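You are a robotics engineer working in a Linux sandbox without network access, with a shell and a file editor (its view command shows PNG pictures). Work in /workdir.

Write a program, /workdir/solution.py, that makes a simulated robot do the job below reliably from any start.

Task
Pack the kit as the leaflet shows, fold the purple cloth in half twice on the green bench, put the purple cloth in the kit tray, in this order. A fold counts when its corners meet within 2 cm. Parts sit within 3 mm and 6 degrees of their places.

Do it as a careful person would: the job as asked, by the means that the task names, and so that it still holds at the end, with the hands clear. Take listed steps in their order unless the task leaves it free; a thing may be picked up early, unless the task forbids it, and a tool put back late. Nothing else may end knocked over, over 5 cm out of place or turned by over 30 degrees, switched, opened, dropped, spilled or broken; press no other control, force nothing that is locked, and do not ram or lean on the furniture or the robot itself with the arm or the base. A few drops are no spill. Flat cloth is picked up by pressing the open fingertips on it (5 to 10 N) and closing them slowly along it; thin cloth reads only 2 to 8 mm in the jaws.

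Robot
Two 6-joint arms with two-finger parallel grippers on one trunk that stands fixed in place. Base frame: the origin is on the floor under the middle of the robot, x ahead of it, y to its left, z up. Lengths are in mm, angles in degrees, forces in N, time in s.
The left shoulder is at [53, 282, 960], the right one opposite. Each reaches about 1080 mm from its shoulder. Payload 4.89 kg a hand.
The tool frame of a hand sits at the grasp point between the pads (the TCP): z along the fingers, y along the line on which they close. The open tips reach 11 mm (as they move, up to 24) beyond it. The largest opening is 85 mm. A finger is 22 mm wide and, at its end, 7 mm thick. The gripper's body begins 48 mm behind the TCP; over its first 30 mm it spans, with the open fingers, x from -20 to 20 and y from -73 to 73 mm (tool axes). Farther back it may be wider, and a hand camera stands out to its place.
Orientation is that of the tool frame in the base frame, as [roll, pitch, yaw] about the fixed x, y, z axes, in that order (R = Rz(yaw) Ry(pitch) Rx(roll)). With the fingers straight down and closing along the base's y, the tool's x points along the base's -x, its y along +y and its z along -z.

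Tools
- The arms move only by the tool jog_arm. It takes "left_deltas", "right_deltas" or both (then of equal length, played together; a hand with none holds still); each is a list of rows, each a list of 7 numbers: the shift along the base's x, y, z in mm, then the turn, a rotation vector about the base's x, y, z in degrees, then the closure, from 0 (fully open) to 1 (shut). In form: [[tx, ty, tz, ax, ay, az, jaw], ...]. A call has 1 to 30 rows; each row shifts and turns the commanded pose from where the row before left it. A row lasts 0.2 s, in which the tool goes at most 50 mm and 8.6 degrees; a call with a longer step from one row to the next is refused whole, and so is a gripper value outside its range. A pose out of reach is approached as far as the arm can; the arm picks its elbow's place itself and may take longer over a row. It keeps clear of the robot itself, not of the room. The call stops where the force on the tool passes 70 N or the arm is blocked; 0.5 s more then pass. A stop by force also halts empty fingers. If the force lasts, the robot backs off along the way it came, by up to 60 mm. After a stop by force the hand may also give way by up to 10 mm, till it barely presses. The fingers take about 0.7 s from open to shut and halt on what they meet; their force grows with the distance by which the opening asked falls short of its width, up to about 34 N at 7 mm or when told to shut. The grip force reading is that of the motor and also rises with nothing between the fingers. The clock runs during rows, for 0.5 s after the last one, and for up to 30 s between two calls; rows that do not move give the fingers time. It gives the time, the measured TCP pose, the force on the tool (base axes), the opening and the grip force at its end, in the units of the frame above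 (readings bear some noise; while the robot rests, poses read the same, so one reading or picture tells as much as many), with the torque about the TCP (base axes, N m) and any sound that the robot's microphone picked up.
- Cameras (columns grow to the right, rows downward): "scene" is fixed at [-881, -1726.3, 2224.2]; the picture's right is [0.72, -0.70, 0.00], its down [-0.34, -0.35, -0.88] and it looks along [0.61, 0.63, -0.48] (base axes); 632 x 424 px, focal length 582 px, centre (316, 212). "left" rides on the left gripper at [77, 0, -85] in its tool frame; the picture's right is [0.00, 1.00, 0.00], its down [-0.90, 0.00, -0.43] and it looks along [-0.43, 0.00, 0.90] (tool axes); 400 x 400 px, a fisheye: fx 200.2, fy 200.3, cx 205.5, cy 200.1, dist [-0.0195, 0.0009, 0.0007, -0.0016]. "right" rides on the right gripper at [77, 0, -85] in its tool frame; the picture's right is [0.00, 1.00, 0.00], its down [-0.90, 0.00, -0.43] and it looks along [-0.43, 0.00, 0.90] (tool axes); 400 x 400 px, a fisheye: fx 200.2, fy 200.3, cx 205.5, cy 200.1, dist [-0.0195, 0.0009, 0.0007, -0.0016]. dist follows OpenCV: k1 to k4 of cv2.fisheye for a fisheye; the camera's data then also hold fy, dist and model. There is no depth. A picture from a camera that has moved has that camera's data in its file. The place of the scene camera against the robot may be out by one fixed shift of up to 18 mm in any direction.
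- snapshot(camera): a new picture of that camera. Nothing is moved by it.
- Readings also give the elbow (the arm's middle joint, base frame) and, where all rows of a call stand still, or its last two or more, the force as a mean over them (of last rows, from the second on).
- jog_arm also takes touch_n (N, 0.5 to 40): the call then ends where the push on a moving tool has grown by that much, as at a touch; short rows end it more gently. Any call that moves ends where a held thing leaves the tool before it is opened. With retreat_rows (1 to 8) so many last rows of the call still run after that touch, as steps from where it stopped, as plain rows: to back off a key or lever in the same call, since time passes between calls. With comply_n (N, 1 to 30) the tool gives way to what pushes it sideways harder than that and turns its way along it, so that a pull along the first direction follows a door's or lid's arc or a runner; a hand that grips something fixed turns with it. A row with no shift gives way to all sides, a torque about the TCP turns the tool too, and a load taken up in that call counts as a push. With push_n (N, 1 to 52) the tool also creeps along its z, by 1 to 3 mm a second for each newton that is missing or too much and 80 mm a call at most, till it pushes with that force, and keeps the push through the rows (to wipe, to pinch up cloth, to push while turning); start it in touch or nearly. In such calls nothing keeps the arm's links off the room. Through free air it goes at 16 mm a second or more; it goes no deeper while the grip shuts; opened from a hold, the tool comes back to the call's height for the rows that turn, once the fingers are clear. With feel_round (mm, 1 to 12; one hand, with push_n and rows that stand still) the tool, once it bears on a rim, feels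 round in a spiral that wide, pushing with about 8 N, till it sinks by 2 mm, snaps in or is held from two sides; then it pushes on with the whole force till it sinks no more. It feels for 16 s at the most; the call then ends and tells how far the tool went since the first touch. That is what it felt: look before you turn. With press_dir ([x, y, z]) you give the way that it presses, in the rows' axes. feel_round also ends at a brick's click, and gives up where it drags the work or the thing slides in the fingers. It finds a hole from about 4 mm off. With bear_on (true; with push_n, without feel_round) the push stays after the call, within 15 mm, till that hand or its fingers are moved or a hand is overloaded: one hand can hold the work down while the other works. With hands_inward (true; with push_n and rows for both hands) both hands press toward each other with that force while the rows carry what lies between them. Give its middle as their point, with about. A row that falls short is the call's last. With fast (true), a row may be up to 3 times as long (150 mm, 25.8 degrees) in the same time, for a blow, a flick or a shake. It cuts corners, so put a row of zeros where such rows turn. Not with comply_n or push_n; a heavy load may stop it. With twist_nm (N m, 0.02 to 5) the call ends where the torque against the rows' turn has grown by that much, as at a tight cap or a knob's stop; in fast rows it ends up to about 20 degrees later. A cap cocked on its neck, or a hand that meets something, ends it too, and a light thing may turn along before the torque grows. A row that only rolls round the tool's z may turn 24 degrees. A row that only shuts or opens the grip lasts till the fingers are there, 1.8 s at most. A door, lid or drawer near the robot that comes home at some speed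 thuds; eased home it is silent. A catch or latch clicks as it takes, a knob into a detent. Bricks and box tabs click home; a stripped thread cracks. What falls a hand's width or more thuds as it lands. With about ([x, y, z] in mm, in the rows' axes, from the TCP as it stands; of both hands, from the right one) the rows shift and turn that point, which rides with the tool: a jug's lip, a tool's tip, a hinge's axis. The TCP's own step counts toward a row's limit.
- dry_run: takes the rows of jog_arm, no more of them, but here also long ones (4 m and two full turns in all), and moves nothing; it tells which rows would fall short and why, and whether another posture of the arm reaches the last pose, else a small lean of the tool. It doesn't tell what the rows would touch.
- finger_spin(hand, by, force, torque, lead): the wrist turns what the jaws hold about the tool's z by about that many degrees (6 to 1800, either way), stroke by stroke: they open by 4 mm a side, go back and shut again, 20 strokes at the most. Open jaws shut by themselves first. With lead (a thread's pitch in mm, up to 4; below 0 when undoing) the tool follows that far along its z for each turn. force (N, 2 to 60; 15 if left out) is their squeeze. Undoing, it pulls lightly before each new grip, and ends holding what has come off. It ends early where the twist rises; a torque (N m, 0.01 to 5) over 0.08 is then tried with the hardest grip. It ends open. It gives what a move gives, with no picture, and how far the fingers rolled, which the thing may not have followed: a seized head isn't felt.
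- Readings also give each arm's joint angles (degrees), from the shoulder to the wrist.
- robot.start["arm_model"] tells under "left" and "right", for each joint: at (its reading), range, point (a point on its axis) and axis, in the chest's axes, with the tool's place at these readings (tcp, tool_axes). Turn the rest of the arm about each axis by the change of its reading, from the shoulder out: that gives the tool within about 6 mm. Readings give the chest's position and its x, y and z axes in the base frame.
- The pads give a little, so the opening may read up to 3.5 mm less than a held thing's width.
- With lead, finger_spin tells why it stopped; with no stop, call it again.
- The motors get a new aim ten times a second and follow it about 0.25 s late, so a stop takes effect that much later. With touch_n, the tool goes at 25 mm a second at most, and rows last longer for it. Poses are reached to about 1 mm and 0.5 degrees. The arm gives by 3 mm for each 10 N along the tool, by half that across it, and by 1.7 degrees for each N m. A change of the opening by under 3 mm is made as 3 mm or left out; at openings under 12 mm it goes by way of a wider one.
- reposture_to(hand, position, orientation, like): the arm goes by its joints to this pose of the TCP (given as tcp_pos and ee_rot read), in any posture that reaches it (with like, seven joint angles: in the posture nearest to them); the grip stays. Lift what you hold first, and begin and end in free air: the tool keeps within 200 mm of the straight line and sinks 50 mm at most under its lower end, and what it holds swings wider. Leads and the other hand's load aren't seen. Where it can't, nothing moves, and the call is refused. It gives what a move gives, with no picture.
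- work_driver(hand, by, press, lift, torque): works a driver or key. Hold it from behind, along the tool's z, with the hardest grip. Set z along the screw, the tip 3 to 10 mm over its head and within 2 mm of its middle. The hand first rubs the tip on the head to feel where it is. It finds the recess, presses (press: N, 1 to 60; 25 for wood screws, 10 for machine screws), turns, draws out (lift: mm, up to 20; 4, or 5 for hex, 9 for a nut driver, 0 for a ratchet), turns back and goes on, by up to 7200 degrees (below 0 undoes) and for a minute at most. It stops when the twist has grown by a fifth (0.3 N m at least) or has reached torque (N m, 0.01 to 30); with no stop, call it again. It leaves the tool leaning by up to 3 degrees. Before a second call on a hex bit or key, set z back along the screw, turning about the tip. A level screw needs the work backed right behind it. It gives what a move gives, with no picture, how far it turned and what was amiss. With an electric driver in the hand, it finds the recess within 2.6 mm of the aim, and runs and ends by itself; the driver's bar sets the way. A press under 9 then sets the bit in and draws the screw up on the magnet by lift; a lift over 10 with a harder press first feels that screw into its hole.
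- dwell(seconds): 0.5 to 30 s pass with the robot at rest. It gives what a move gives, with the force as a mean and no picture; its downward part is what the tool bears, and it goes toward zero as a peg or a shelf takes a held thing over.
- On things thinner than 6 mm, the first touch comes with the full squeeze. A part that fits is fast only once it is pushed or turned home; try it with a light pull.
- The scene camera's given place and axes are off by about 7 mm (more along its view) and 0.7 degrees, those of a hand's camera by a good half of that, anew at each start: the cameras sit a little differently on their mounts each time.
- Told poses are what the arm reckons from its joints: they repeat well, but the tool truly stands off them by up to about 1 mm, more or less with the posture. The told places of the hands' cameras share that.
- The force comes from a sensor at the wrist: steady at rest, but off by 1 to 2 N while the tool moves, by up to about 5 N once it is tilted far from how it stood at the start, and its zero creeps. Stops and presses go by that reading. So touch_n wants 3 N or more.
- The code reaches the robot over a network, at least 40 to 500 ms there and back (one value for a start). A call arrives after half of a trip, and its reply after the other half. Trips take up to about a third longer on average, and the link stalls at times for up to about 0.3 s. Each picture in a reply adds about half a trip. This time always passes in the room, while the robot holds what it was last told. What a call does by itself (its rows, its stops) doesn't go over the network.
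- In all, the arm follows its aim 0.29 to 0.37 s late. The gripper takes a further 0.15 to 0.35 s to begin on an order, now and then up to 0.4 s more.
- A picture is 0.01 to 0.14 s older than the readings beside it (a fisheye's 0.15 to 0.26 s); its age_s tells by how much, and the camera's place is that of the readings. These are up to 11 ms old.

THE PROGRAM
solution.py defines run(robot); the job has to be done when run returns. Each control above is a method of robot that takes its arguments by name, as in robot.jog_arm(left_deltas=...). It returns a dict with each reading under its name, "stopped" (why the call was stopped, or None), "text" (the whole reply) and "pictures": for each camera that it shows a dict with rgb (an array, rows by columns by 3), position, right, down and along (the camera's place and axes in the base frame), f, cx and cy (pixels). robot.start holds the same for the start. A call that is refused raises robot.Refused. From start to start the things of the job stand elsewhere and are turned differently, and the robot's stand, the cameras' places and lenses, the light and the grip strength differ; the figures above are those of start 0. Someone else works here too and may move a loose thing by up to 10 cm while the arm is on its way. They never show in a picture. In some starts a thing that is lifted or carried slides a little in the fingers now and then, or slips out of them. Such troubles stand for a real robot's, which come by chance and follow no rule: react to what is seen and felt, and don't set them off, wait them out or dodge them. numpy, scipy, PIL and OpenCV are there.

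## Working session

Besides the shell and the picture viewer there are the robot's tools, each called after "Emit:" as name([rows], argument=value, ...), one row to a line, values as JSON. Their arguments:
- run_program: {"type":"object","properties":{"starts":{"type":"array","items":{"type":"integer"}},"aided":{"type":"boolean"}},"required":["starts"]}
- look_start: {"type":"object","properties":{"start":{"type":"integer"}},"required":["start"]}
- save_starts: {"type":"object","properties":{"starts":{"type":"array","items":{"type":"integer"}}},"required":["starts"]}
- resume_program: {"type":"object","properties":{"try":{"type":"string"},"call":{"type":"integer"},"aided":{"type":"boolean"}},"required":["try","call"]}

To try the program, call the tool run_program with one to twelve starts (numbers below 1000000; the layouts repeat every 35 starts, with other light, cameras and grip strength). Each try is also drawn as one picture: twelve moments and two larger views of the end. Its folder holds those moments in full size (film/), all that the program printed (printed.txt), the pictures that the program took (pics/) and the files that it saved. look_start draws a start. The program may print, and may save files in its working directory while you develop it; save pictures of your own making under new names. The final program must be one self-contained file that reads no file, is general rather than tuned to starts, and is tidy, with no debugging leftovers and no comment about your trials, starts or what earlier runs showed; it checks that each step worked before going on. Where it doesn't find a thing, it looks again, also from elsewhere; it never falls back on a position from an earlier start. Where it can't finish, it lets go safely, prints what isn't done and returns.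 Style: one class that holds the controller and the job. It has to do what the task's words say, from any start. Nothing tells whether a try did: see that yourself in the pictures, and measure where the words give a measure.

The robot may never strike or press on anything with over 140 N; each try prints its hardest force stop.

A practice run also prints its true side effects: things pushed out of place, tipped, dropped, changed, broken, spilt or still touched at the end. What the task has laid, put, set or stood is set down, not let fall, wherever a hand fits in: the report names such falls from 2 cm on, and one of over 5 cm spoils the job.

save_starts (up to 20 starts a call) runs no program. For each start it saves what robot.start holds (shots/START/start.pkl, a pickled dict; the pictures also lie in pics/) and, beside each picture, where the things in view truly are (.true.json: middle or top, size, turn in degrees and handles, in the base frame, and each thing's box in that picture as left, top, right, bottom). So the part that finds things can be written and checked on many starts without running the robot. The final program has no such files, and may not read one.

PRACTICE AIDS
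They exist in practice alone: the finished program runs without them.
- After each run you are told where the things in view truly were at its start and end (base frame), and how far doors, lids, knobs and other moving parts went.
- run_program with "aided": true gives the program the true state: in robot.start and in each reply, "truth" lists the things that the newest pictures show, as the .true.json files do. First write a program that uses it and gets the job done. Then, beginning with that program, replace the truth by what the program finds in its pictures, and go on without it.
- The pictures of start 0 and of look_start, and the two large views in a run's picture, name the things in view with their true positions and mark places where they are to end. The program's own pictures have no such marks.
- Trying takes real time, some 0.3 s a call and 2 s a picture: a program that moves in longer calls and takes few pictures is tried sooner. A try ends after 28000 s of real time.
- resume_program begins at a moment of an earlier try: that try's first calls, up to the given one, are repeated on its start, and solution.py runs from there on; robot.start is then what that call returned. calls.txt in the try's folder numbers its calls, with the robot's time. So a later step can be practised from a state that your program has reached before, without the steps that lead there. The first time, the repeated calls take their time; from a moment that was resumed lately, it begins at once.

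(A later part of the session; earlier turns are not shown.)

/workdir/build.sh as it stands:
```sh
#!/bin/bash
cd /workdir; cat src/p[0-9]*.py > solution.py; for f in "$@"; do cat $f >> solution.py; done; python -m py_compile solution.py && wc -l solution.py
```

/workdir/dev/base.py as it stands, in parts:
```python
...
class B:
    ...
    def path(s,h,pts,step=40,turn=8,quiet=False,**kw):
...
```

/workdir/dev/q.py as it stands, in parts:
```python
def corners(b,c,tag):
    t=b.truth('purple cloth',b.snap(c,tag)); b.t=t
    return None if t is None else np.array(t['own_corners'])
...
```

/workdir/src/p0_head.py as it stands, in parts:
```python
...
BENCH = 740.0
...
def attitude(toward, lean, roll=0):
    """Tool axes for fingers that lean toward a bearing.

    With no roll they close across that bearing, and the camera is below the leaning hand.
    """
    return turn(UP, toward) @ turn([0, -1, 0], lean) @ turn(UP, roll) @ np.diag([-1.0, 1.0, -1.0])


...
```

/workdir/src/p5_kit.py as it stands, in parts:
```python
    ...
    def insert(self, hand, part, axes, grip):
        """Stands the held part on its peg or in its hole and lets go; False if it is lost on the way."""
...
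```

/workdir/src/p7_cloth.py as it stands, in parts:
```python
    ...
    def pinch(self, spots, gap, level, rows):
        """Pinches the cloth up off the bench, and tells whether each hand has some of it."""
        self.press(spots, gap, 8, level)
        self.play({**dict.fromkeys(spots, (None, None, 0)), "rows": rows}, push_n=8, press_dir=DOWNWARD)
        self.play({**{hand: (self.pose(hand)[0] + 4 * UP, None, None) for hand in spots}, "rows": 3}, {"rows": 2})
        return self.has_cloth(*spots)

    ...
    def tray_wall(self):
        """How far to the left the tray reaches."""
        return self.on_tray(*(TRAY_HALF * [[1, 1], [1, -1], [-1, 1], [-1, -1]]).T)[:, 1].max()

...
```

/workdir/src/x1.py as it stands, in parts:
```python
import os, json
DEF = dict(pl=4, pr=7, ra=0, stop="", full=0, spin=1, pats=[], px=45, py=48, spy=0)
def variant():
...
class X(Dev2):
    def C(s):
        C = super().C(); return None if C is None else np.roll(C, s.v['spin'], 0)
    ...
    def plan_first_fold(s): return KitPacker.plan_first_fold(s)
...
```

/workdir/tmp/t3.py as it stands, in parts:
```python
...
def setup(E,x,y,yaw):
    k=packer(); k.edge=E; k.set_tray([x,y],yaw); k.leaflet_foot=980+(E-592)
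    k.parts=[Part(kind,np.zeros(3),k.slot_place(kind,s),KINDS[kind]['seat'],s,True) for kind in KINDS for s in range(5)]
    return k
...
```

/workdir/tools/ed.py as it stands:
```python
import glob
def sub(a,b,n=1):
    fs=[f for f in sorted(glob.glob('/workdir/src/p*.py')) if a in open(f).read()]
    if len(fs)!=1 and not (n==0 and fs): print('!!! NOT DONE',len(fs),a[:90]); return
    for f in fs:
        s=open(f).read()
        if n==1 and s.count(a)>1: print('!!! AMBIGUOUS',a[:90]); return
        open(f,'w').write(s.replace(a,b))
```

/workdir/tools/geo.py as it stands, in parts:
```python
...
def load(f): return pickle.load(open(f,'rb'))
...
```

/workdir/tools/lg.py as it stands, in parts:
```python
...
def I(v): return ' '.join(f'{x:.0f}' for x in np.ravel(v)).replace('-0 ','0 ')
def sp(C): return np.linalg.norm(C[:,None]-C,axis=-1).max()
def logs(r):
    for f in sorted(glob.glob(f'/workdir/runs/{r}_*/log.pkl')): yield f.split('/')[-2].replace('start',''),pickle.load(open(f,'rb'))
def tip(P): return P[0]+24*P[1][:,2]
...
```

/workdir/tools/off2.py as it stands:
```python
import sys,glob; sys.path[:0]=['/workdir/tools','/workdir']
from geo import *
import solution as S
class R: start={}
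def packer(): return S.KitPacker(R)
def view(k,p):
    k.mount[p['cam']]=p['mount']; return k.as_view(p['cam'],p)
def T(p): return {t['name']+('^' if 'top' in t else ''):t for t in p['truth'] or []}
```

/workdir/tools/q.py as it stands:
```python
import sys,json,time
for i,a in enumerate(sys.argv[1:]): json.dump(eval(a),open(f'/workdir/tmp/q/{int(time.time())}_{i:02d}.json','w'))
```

```bash
cd /workdir; cat > tmp/u4.py <<'E'
import sys; sys.path.insert(0,'tools')
from lg import *
rows=[]
for r in sys.argv[1:]:
    for n,L in logs(r):
        if 'f1' not in L or 'halfright' not in L: continue
        g=L['halfright']; A=g['R'][1]; lean=np.degrees(np.arccos(-A[2,2])); tw=np.degrees(np.arctan2(A[1,2],A[0,2]))
        F=L['flat']['C']; S=L['flat']['seen']; C=L['f1']['C']
        al=(F[2]-F[1]+F[3]-F[0])[:2]; al/=np.linalg.norm(al); lf=np.array([-al[1],al[0]])
        err=(S-F[:,:2])@al
        tr=tip(g['R'])[:2]; tl=tip(g['L'])[:2]
        sides=np.linalg.norm(F-np.roll(F,1,0),axis=1)
        rows.append((lean,f"{n} lean {lean:.0f} tw {tw:.0f} err {I(err)} sides {I(sides)} pinchR {(tr-F[1:3,:2].mean(0))@al:.1f} pinchL {(tl-F[[0,3],:2].mean(0))@al:.1f} x0-E {F[0,0]-g['E']:.0f} | f1 {I([(C[0]-C[3])[:2]@al,(C[0]-C[3])[:2]@lf])} / {I([(C[1]-C[2])[:2]@al,(C[1]-C[2])[:2]@lf])} f2 {sp(L['f2']['C']) if 'f2' in L else 0:.0f}"))
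for l,s in sorted(rows): print(s)
E
python tmp/u4.py 061 067
```

```text
067_8 lean 10 tw 90 err 1 -1 -1 -1 sides 259 265 260 263 pinchR 0.2 pinchL -0.9 x0-E 8 | f1 4 -5 / 6 -9 f2 13
061_10 lean 10 tw 90 err 2 1 -3 -3 sides 259 265 261 263 pinchR 1.0 pinchL -1.4 x0-E 7 | f1 2 -3 / 6 -10 f2 15
067_84 lean 10 tw 90 err 0 -1 1 1 sides 259 265 259 263 pinchR 3.2 pinchL -0.6 x0-E 6 | f1 3 -6 / 6 -9 f2 14
067_80 lean 10 tw 89 err 0 0 1 -1 sides 259 265 260 263 pinchR 2.2 pinchL -0.8 x0-E 8 | f1 2 -4 / 5 -9 f2 10
067_79 lean 18 tw 90 err 1 1 1 -1 sides 259 264 261 264 pinchR 2.3 pinchL 0.6 x0-E 6 | f1 1 -4 / 4 -7 f2 7
067_85 lean 20 tw 92 err 0 1 1 1 sides 257 264 260 260 pinchR 2.1 pinchL 0.5 x0-E 6 | f1 -1 -5 / 4 -5 f2 7
061_3 lean 22 tw 92 err 0 1 1 -1 sides 258 265 261 263 pinchR 2.5 pinchL -1.8 x0-E 9 | f1 0 -5 / 4 -7 f2 9
067_83 lean 22 tw 90 err 1 1 1 -1 sides 258 264 260 263 pinchR 2.8 pinchL -0.4 x0-E 8 | f1 3 -6 / 1 -7 f2 8
067_81 lean 22 tw 90 err 1 0 1 1 sides 257 264 260 263 pinchR 2.7 pinchL -0.2 x0-E 8 | f1 3 -6 / 2 -6 f2 8
061_5 lean 24 tw 91 err 0 2 -1 -3 sides 257 263 260 263 pinchR 2.0 pinchL -2.3 x0-E 7 | f1 2 -6 / 4 -6 f2 10
061_55 lean 28 tw 89 err 1 -4 -3 -3 sides 258 264 260 263 pinchR -1.0 pinchL -2.1 x0-E 10 | f1 1 -5 / 3 -7 f2 0
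061_39 lean 28 tw 90 err -1 3 1 -2 sides 258 265 261 264 pinchR 3.3 pinchL -1.8 x0-E 10 | f1 1 -6 / 4 -8 f2 10
067_55 lean 30 tw 90 err 1 -5 1 0 sides 258 265 260 263 pinchR -0.6 pinchL 0.1 x0-E 8 | f1 2 -5 / 2 -9 f2 13
061_53 lean 30 tw 90 err 0 0 -2 -3 sides 258 264 260 263 pinchR 0.6 pinchL -2.5 x0-E 9 | f1 1 -5 / 4 -7 f2 9
067_31 lean 32 tw 81 err 1 0 1 1 sides 258 264 260 263 pinchR 2.4 pinchL -0.2 x0-E 49 | f1 2 -6 / 2 -8 f2 8
067_1 lean 34 tw 71 err 0 0 1 -1 sides 260 262 256 264 pinchR 2.6 pinchL -1.6 x0-E 93 | f1 1 -6 / 4 -7 f2 9
061_71 lean 38 tw 80 err 1 0 2 -0 sides 258 265 260 264 pinchR 3.6 pinchL -0.7 x0-E 52 | f1 2 -7 / 4 -8 f2 9
067_82 lean 40 tw 80 err 0 -2 0 1 sides 258 264 260 264 pinchR 1.4 pinchL 0.1 x0-E 50 | f1 3 -7 / 1 -7 f2 9
061_47 lean 42 tw 80 err 2 1 -1 -0 sides 258 265 260 264 pinchR 2.1 pinchL 0.4 x0-E 49 | f1 2 -7 / 2 -8 f2 9
067_19 lean 46 tw 89 err 0 0 2 1 sides 259 265 260 263 pinchR 3.1 pinchL 0.1 x0-E 8 | f1 1 -4 / 4 -6 f2 9
```

```bash
cd /workdir; PYTHONPATH=tools python - <<'E'
from ed import sub
sub('''attitude(yaw - 90 + self.v['pl'], 8)),
                     "right": (corners[[1, 2]].mean(0) + 14 * left + self.v['ra'] * ahead, attitude(yaw + 90 + self.v['pr'], lean, 180))}''',
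'''attitude(yaw - 90, self.v['ll'])),
                     "right": (corners[[1, 2]].mean(0) + 14 * left + 1.5 * ahead, attitude(yaw + 90, lean, 180))}''')
sub('range(0, 72, 8), range(10, 50, 2))','range(0, 72, 8), range(22, 50, 2))')
sub('shift = far[1] - 31 - ys["left"]','shift = far[1] - 32.5 - ys["left"]')
E
sed -i 's/^DEF = dict(pl=4, pr=7, ra=0,/DEF = dict(ll=8,/' src/x1.py; ./build.sh src/dbg.py src/x1.py; grep -l plan_first_fold tmp/*.py tools/*.py; cat tmp/t9.py | head -40; ls shots | head -50 | tr '\n' ' '
```

```text
1621 solution.py
tmp/p7_straddle.py
tmp/t4.py
import sys; sys.path[:0]=['/workdir/tmp']
from t7 import *
old=S.KitPacker.purple
def new(image):
    t=S.chroma(image); return (t[...,1]>0.26)&(t[...,1]>t[...,0])&(t[...,0]>0)
res={}
for f in sorted(glob.glob('/workdir/runs/0[56]*/v*.pkl')):
    tag=f.split('_',3)[-1][:-4]
    if tag not in ('see_cloth','halves_match','fold_twice','hang_over_edge') or f.split('/')[-2][:3]<'056': continue
    p=pickle.load(open(f,'rb')); t=[t for t in p['truth'] or [] if t['name']=='purple cloth']
    if not t: continue
    C=np.array(t[0]['own_corners'])
    for name,fn in (('old',old),('new',new)):
        k=S.KitPacker.__new__(S.KitPacker); k.mount={p['cam']:p['mount']}; v=k.as_view(p['cam'],p); k.purple=fn
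        if tag=='see_cloth':
            if np.linalg.norm(C[:,None]-C,axis=-1)[np.triu_indices(4,1)].min()<200: continue
            c=k.cloth_corners(v,v.origin,330); e=99 if c is None else np.linalg.norm(c[:,None]-C[:,:2],axis=-1).min(1).max()
            res.setdefault((tag,name),[]).append((e,f))
        elif tag=='halves_match':
            m=C[:,:2].mean(0)
            for c in C[np.argsort(-S.SIDE[p['cam']]*C[:,1])[:2]]:
                w=round((S.bearing(c[:2]-m)-45)/90)*90+45
                s=k.see_corner(v,c[:2]+[3,-2],w); res.setdefault((tag+p['cam'],name),[]).append((99 if s is None else abs((s-c[:2])[0]),f))
        else:
            c=C[np.argsort(-C[:,0]+5*abs(C[:,2]-741))[:2]].mean(0); s=k.see_corner(v,c[:2]+[3,-2],45); res.setdefault((tag,name),[]).append((99 if s is None else np.linalg.norm(s-c[:2]),f))
for key in sorted(res):
    e=np.array([x[0] for x in res[key]]); print(key,len(e),'none',(e==99).sum(),np.percentile(e[e<99],[50,90,99,100]).round(1))
0 1 10 11 12 13 14 15 16 17 18 19 2 20 21 22 23 24 25 26 27 28 29 3 30 31 32 33 34 35 36 4 5 6 7 8 9 
```

```bash
cd /workdir; cat tmp/t4.py; python - <<'E'
import json,glob
f=sorted(glob.glob('/workdir/shots/3/**/*.true.json',recursive=True)); print(f); print(json.dumps(json.load(open(f[-1])))[:600])
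E
```

```text
import sys,time; sys.path[:0]=['/workdir/tools','/workdir/tmp']
from t3 import *
for E,x,y,yw in ((642,815,102,85),(642,815,64,85),(642,815,130,85),(642,835,112,-92),(642,843,102,-89),(642,835,160,-92),(592,794,153,-89),(592,794,220,-89),(592,720,153,-89),(642,790,150,-89),(592,782,114,-85),(642,830,59,-89)):
    k=setup(E,x,y,yw); t=time.time()
    try: r=k.plan_first_fold(); print(E,x,y,yw,(r[0]-[E,k.tray_wall()]).round(),r[1:],round(time.time()-t,1))
    except Failure as e: print(E,x,y,e)
['/workdir/shots/3/pics/000_left.true.json', '/workdir/shots/3/pics/000_right.true.json', '/workdir/shots/3/pics/000_scene.true.json']
{"time_s": 0.0, "things": [{"name": "kit tray", "centre": [780.0, 107.0, 769.0], "size": [224.0, 290.0, 58.0], "yaw": -92.0, "tilt": 0, "foot_top_z": [740.0, 798.0], "box": [313, 169, 464, 300]}, {"name": "short black spool", "centre": [815.0, -190.0, 766.0], "size": [34.0, 34.0, 52.0], "yaw": 113.0, "tilt": 0, "foot_top_z": [740.0, 792.0], "box": [453, 147, 474, 176]}, {"name": "short red spool", "centre": [784.0, -66.0, 766.0], "size": [34.0, 34.0, 52.0], "yaw": 127.0, "tilt": 0, "foot_top_z": [740.0, 792.0], "box": [419, 185, 440, 215]}, {"name": "short teal spool", "centre": [698.0, -227.0
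```

```bash
cd /workdir; cat tmp/t3.py | head -20; cat > tmp/u5.py <<'E'
import sys,time,json; sys.path[:0]=['/workdir/tools','/workdir/tmp']
from t3 import *
for n in range(35):
    T={t['name']+('^' if 'top' in t else ''):t for t in json.load(open(f'/workdir/shots/{n}/pics/000_scene.true.json'))['things']}
    tr=T['kit tray']; E=T['green bench^']['top'][0]-283
    o=[]
    for dy in (0,50,-50):
        k=setup(E,tr['centre'][0],tr['centre'][1]+dy,tr['yaw'])
        try: r=k.plan_first_fold(); o+=[(r[0]-[E,k.tray_wall()]).round(),r[1:],'|']
        except Failure as e: o+=['FAIL |']
    print(n,E,tr['centre'][:2],tr['yaw'],*o)
E
python tmp/u5.py
```

```text
import sys; sys.path[:0]=['/workdir/tools']
from off2 import *
from solution import *
def setup(E,x,y,yaw):
    k=packer(); k.edge=E; k.set_tray([x,y],yaw); k.leaflet_foot=980+(E-592)
    k.parts=[Part(kind,np.zeros(3),k.slot_place(kind,s),KINDS[kind]['seat'],s,True) for kind in KINDS for s in range(5)]
    return k
def rooms(k,yaw,over=0):
    out=[]; shape=k.hand_shape(32); ahead,left=heading(yaw),heading(yaw+90); half=CLOTH/2*(np.cos(np.radians(yaw))+abs(np.sin(np.radians(yaw))))
    for aside in range(0,130,8):
        middle=np.array([k.edge+half+5-over,k.tray_wall()+half+14+aside])
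        for lean in range(6,50,2):
            spot=middle-left*(CLOTH/2-14),attitude(90+yaw,lean,180)
            poses=[k.lowest_tip_at(at(spot[0]+a*ahead,BENCH),spot[1]) for a in (0,20)]+[l['right'] for l in k.first_fold_legs({'right':spot},ahead)]
            if all(k.in_reach('right',p,a) for p,a,_ in poses):
                room=[k.clearance(None,middle,p+shape@a.T) for p,a,_ in poses]
                out.append((min(min(room),10)-.02*aside-.05*lean,round(min(room)),int(np.argmin(room)),aside,lean))
    return max(out)[1:] if out else None
if __name__=='__main__':
  for E,x,y,yw in ((642,815,102,85),(642,815,64,85),(642,815,150,85),(642,835,112,-92),(642,835,160,-92),(642,835,200,-92),(592,794,153,-89),(592,794,220,-89),(592,720,153,-89),(642,790,150,-89)):
0 592.0 [782.0, 114.0] -85.0 [136. 145.] (0, 24) | [156. 166.] (-10, 36) | [136. 145.] (0, 22) |
1 642.0 [843.0, 102.0] -89.0 [156. 174.] (-10, 34) | [154. 183.] (-20, 40) | [136. 153.] (0, 22) |
2 592.0 [779.0, 111.0] -90.0 [136. 153.] (0, 22) | [136. 185.] (0, 48) | [136. 153.] (0, 22) |
3 592.0 [780.0, 107.0] -92.0 [136. 153.] (0, 22) | [136. 185.] (0, 48) | [136. 153.] (0, 22) |
4 592.0 [783.0, 128.0] -90.0 [136. 161.] (0, 28) | [156. 182.] (-10, 42) | [136. 153.] (0, 22) |
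5 592.0 [769.0, 120.0] -88.0 [136. 145.] (0, 22) | [156. 182.] (-10, 42) | [136. 145.] (0, 22) |
6 642.0 [830.0, 59.0] -89.0 [136. 153.] (0, 24) | [156. 174.] (-10, 36) | [136. 153.] (0, 22) |
7 642.0 [823.0, 48.0] -86.0 [136. 145.] (0, 22) | [156. 174.] (-10, 36) | [136. 145.] (0, 22) |
8 592.0 [781.0, 61.0] -91.0 [136. 153.] (0, 22) | [136. 153.] (0, 22) | [136. 153.] (0, 22) |
9 592.0 [763.0, 101.0] -89.0 [136. 153.] (0, 22) | [136. 169.] (0, 38) | [136. 153.] (0, 22) |
10 592.0 [791.0, 38.0] -93.0 [136. 153.] (0, 22) | [136. 153.] (0, 22) | [136. 153.] (0, 22) |
11 642.0 [838.0, 61.0] -87.0 [136. 145.] (0, 24) | [156. 174.] (-10, 38) | [136. 145.] (0, 22) |
12 642.0 [835.0, 112.0] -92.0 [156. 182.] (-10, 40) | [154. 183.] (-20, 44) | [136. 161.] (0, 28) |
13 592.0 [783.0, 112.0] -88.0 [136. 145.] (0, 22) | [136. 169.] (0, 42) | [136. 145.] (0, 22) |
14 592.0 [772.0, 44.0] -100.0 [136. 145.] (0, 22) | [136. 145.] (0, 22) | [136. 145.] (0, 22) |
15 592.0 [786.0, 93.0] -96.0 [136. 145.] (0, 22) | [136. 169.] (0, 38) | [136. 145.] (0, 22) |
16 592.0 [771.0, 57.0] -93.0 [136. 153.] (0, 22) | [136. 153.] (0, 22) | [136. 153.] (0, 22) |
17 592.0 [786.0, 123.0] -90.0 [136. 153.] (0, 24) | [156. 198.] (-10, 48) | [136. 153.] (0, 22) |
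18 642.0 [831.0, 72.0] -92.0 [136. 161.] (0, 30) | [176. 183.] (-20, 38) | [136. 153.] (0, 22) |
19 592.0 [794.0, 153.0] -89.0 [136. 169.] (0, 38) | [154. 183.] (-20, 40) | [136. 153.] (0, 22) |
20 642.0 [825.0, 70.0] -91.0 [136. 161.] (0, 30) | [156. 182.] (-10, 42) | [136. 153.] (0, 22) |
21 592.0 [772.0, 56.0] -94.0 [136. 145.] (0, 22) | [136. 145.] (0, 22) | [136. 145.] (0, 22) |
22 592.0 [789.0, 42.0] -92.0 [136. 153.] (0, 22) | [136. 153.] (0, 22) | [136. 153.] (0, 22) |
23 642.0 [814.0, 53.0] -90.0 [136. 153.] (0, 22) | [156. 182.] (-10, 36) | [136. 153.] (0, 22) |
24 592.0 [782.0, 113.0] -91.0 [136. 153.] (0, 22) | [156. 182.] (-10, 38) | [136. 153.] (0, 22) |
25 642.0 [821.0, 39.0] -92.0 [136. 153.] (0, 22) | [136. 177.] (0, 40) | [136. 153.] (0, 22) |
26 592.0 [792.0, 72.0] -91.0 [136. 153.] (0, 22) | [136. 153.] (0, 24) | [136. 153.] (0, 22) |
27 592.0 [783.0, 138.0] -89.0 [136. 169.] (0, 34) | [176. 183.] (-20, 42) | [136. 153.] (0, 22) |
28 642.0 [817.0, 42.0] -87.0 [136. 145.] (0, 22) | [156. 174.] (-10, 34) | [136. 145.] (0, 22) |
29 592.0 [770.0, 111.0] -92.0 [136. 153.] (0, 22) | [156. 174.] (-10, 36) | [136. 153.] (0, 22) |
30 592.0 [789.0, 61.0] -94.0 [136. 153.] (0, 22) | [136. 153.] (0, 24) | [136. 153.] (0, 22) |
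31 642.0 [815.0, 64.0] 85.0 [156. 182.] (-10, 30) | [176. 199.] (-20, 44) | [136. 177.] (0, 22) |
32 592.0 [780.0, 91.0] -90.0 [136. 153.] (0, 22) | [136. 169.] (0, 34) | [136. 153.] (0, 22) |
33 642.0 [829.0, 66.0] -94.0 [136. 161.] (0, 30) | [156. 190.] (-10, 48) | [136. 153.] (0, 22) |
34 592.0 [780.0, 122.0] -90.0 [136. 153.] (0, 24) | [156. 182.] (-10, 40) | [136. 153.] (0, 22) |
```

```bash
cd /workdir; sed -n 40,81p runs/069_start55/calls.txt | cut -c1-200; cat runs/069_start55/printed.txt | head -3; python - <<'E'
import pickle,glob,numpy as np
for f in sorted(glob.glob('/workdir/runs/069_start55/v*.pkl'))[-4:]:
    p=pickle.load(open(f,'rb')); t=[t for t in p['truth'] or [] if t['name']=='purple cloth']
    print(f[-26:],p['call'],t and t[0]['own_corners'])
E
```

```text
40 63.4 s jog_arm
41 65.0 s jog_arm
42 66.0 s dwell
43 66.1 s snapshot
44 69.7 s jog_arm
45 71.3 s jog_arm
46 74.1 s jog_arm
47 83.0 s jog_arm
48 84.8 s jog_arm
49 86.8 s jog_arm
50 94.5 s jog_arm
51 96.1 s jog_arm
52 97.0 s jog_arm
53 100.6 s jog_arm
54 102.4 s jog_arm
55 105.3 s jog_arm
56 106.4 s dwell
57 106.5 s snapshot
58 110.3 s jog_arm
59 112.1 s jog_arm
60 114.8 s jog_arm
61 123.6 s jog_arm
62 125.4 s jog_arm
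63 127.3 s jog_arm
64 134.7 s jog_arm
65 136.3 s jog_arm
66 137.2 s jog_arm
67 140.8 s jog_arm
68 142.8 s jog_arm
69 145.7 s jog_arm
70 146.8 s dwell
71 146.8 s snapshot
72 150.8 s jog_arm
73 152.3 s jog_arm
74 155.8 s jog_arm
75 159.8 s jog_arm
76 161.5 s jog_arm
77 163.5 s jog_arm
78 166.5 s jog_arm
79 168.0 s jog_arm
80 169.0 s jog_arm
81 172.7 s jog_arm
                          ~~~~~~~~~~~~~~^^^^^^
  File "solution.py", line 1586, in fold_once
    c = KitPacker.fold_once(s, near); s.rec('f1', seen=c)
55/v008_left_see_cloth.pkl 33 [[689.0, 259.0, 741.0], [948.0, 253.0, 741.0], [960.0, 515.0, 741.0], [702.0, 523.0, 741.0]]
55/v009_left_see_cloth.pkl 43 [[647.0, 209.0, 741.0], [907.0, 218.0, 741.0], [904.0, 480.0, 741.0], [646.0, 474.0, 741.0]]
55/v010_left_see_cloth.pkl 57 [[648.0, 209.0, 741.0], [902.0, 216.0, 741.0], [902.0, 479.0, 741.0], [646.0, 474.0, 741.0]]
55/v011_left_see_cloth.pkl 71 [[644.0, 210.0, 741.0], [898.0, 214.0, 741.0], [901.0, 477.0, 741.0], [645.0, 475.0, 741.0]]
```

View /workdir/runs/069_start55/film.png

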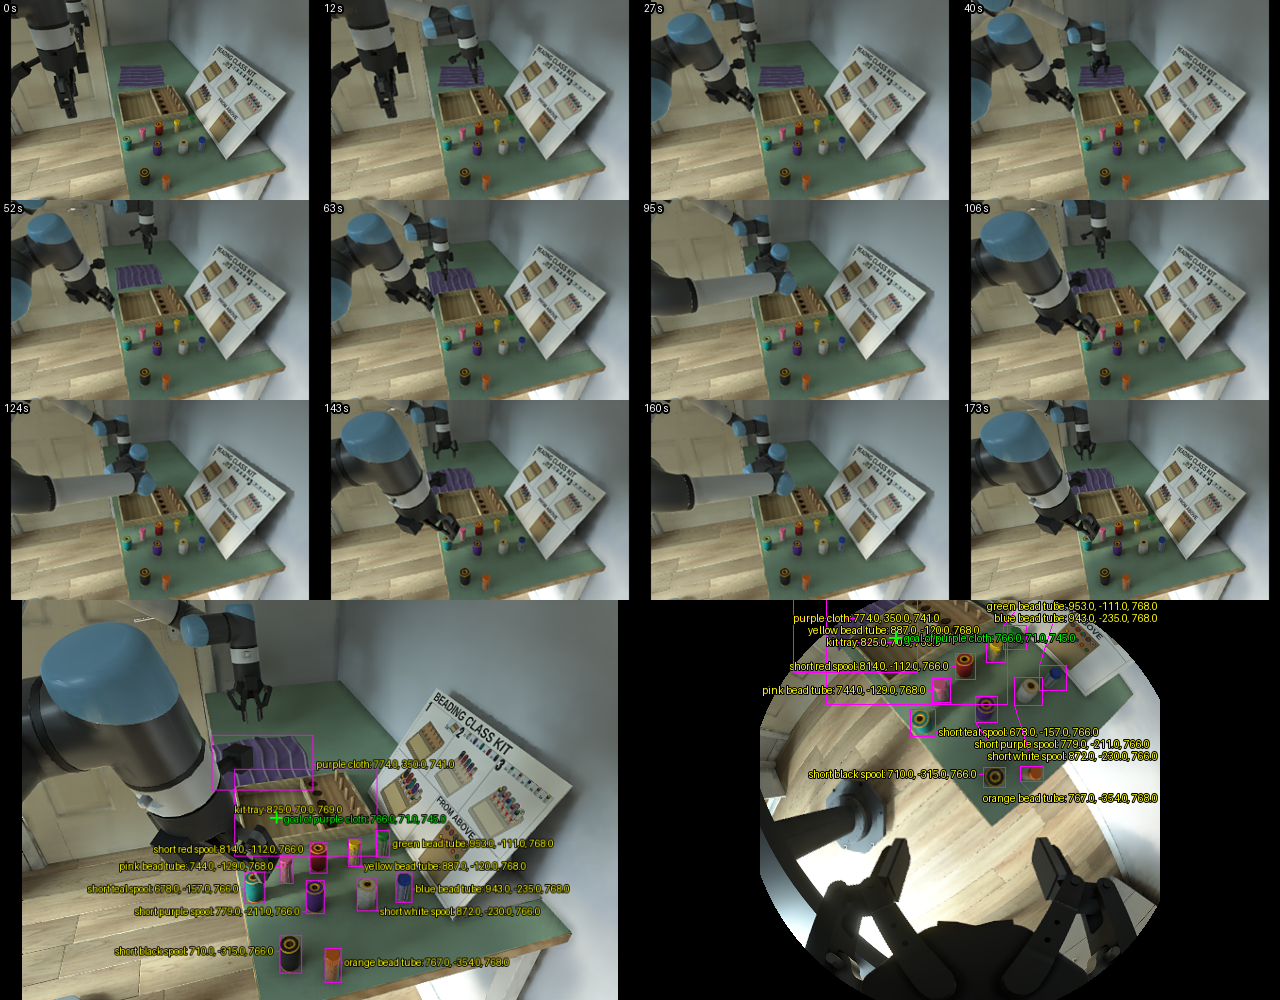

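```bash
cd /workdir; PYTHONPATH=tools python - <<'E'
from ed import sub
sub('''corners[[0, 3]].mean(0) - 10 * left, attitude''','''corners[[0, 3]].mean(0) - (10 + self.v['ins']) * left, attitude''')
sub('''corners[[1, 2]].mean(0) + 14 * left + 1.5''','''corners[[1, 2]].mean(0) + (14 + self.v['ins']) * left + 1.5''')
sub('''if self.pinch(spots, 32, BENCH + 5, 6):''','''if self.pinch(spots, self.v['g'], BENCH + 5, 6):''')
E
sed -i 's/^DEF = dict(ll=8,/DEF = dict(ll=8, ins=0, g=32,/' src/x1.py; ./build.sh src/dbg.py src/x1.py; python tools/q.py $(for i in 1 2 3 4; do for p in "ins=6" "g=40" "ll=20"; do echo "dict(stop='f1',$p)"; done; done); ls tmp/q | wc -l
```

```text
1621 solution.py
12
```

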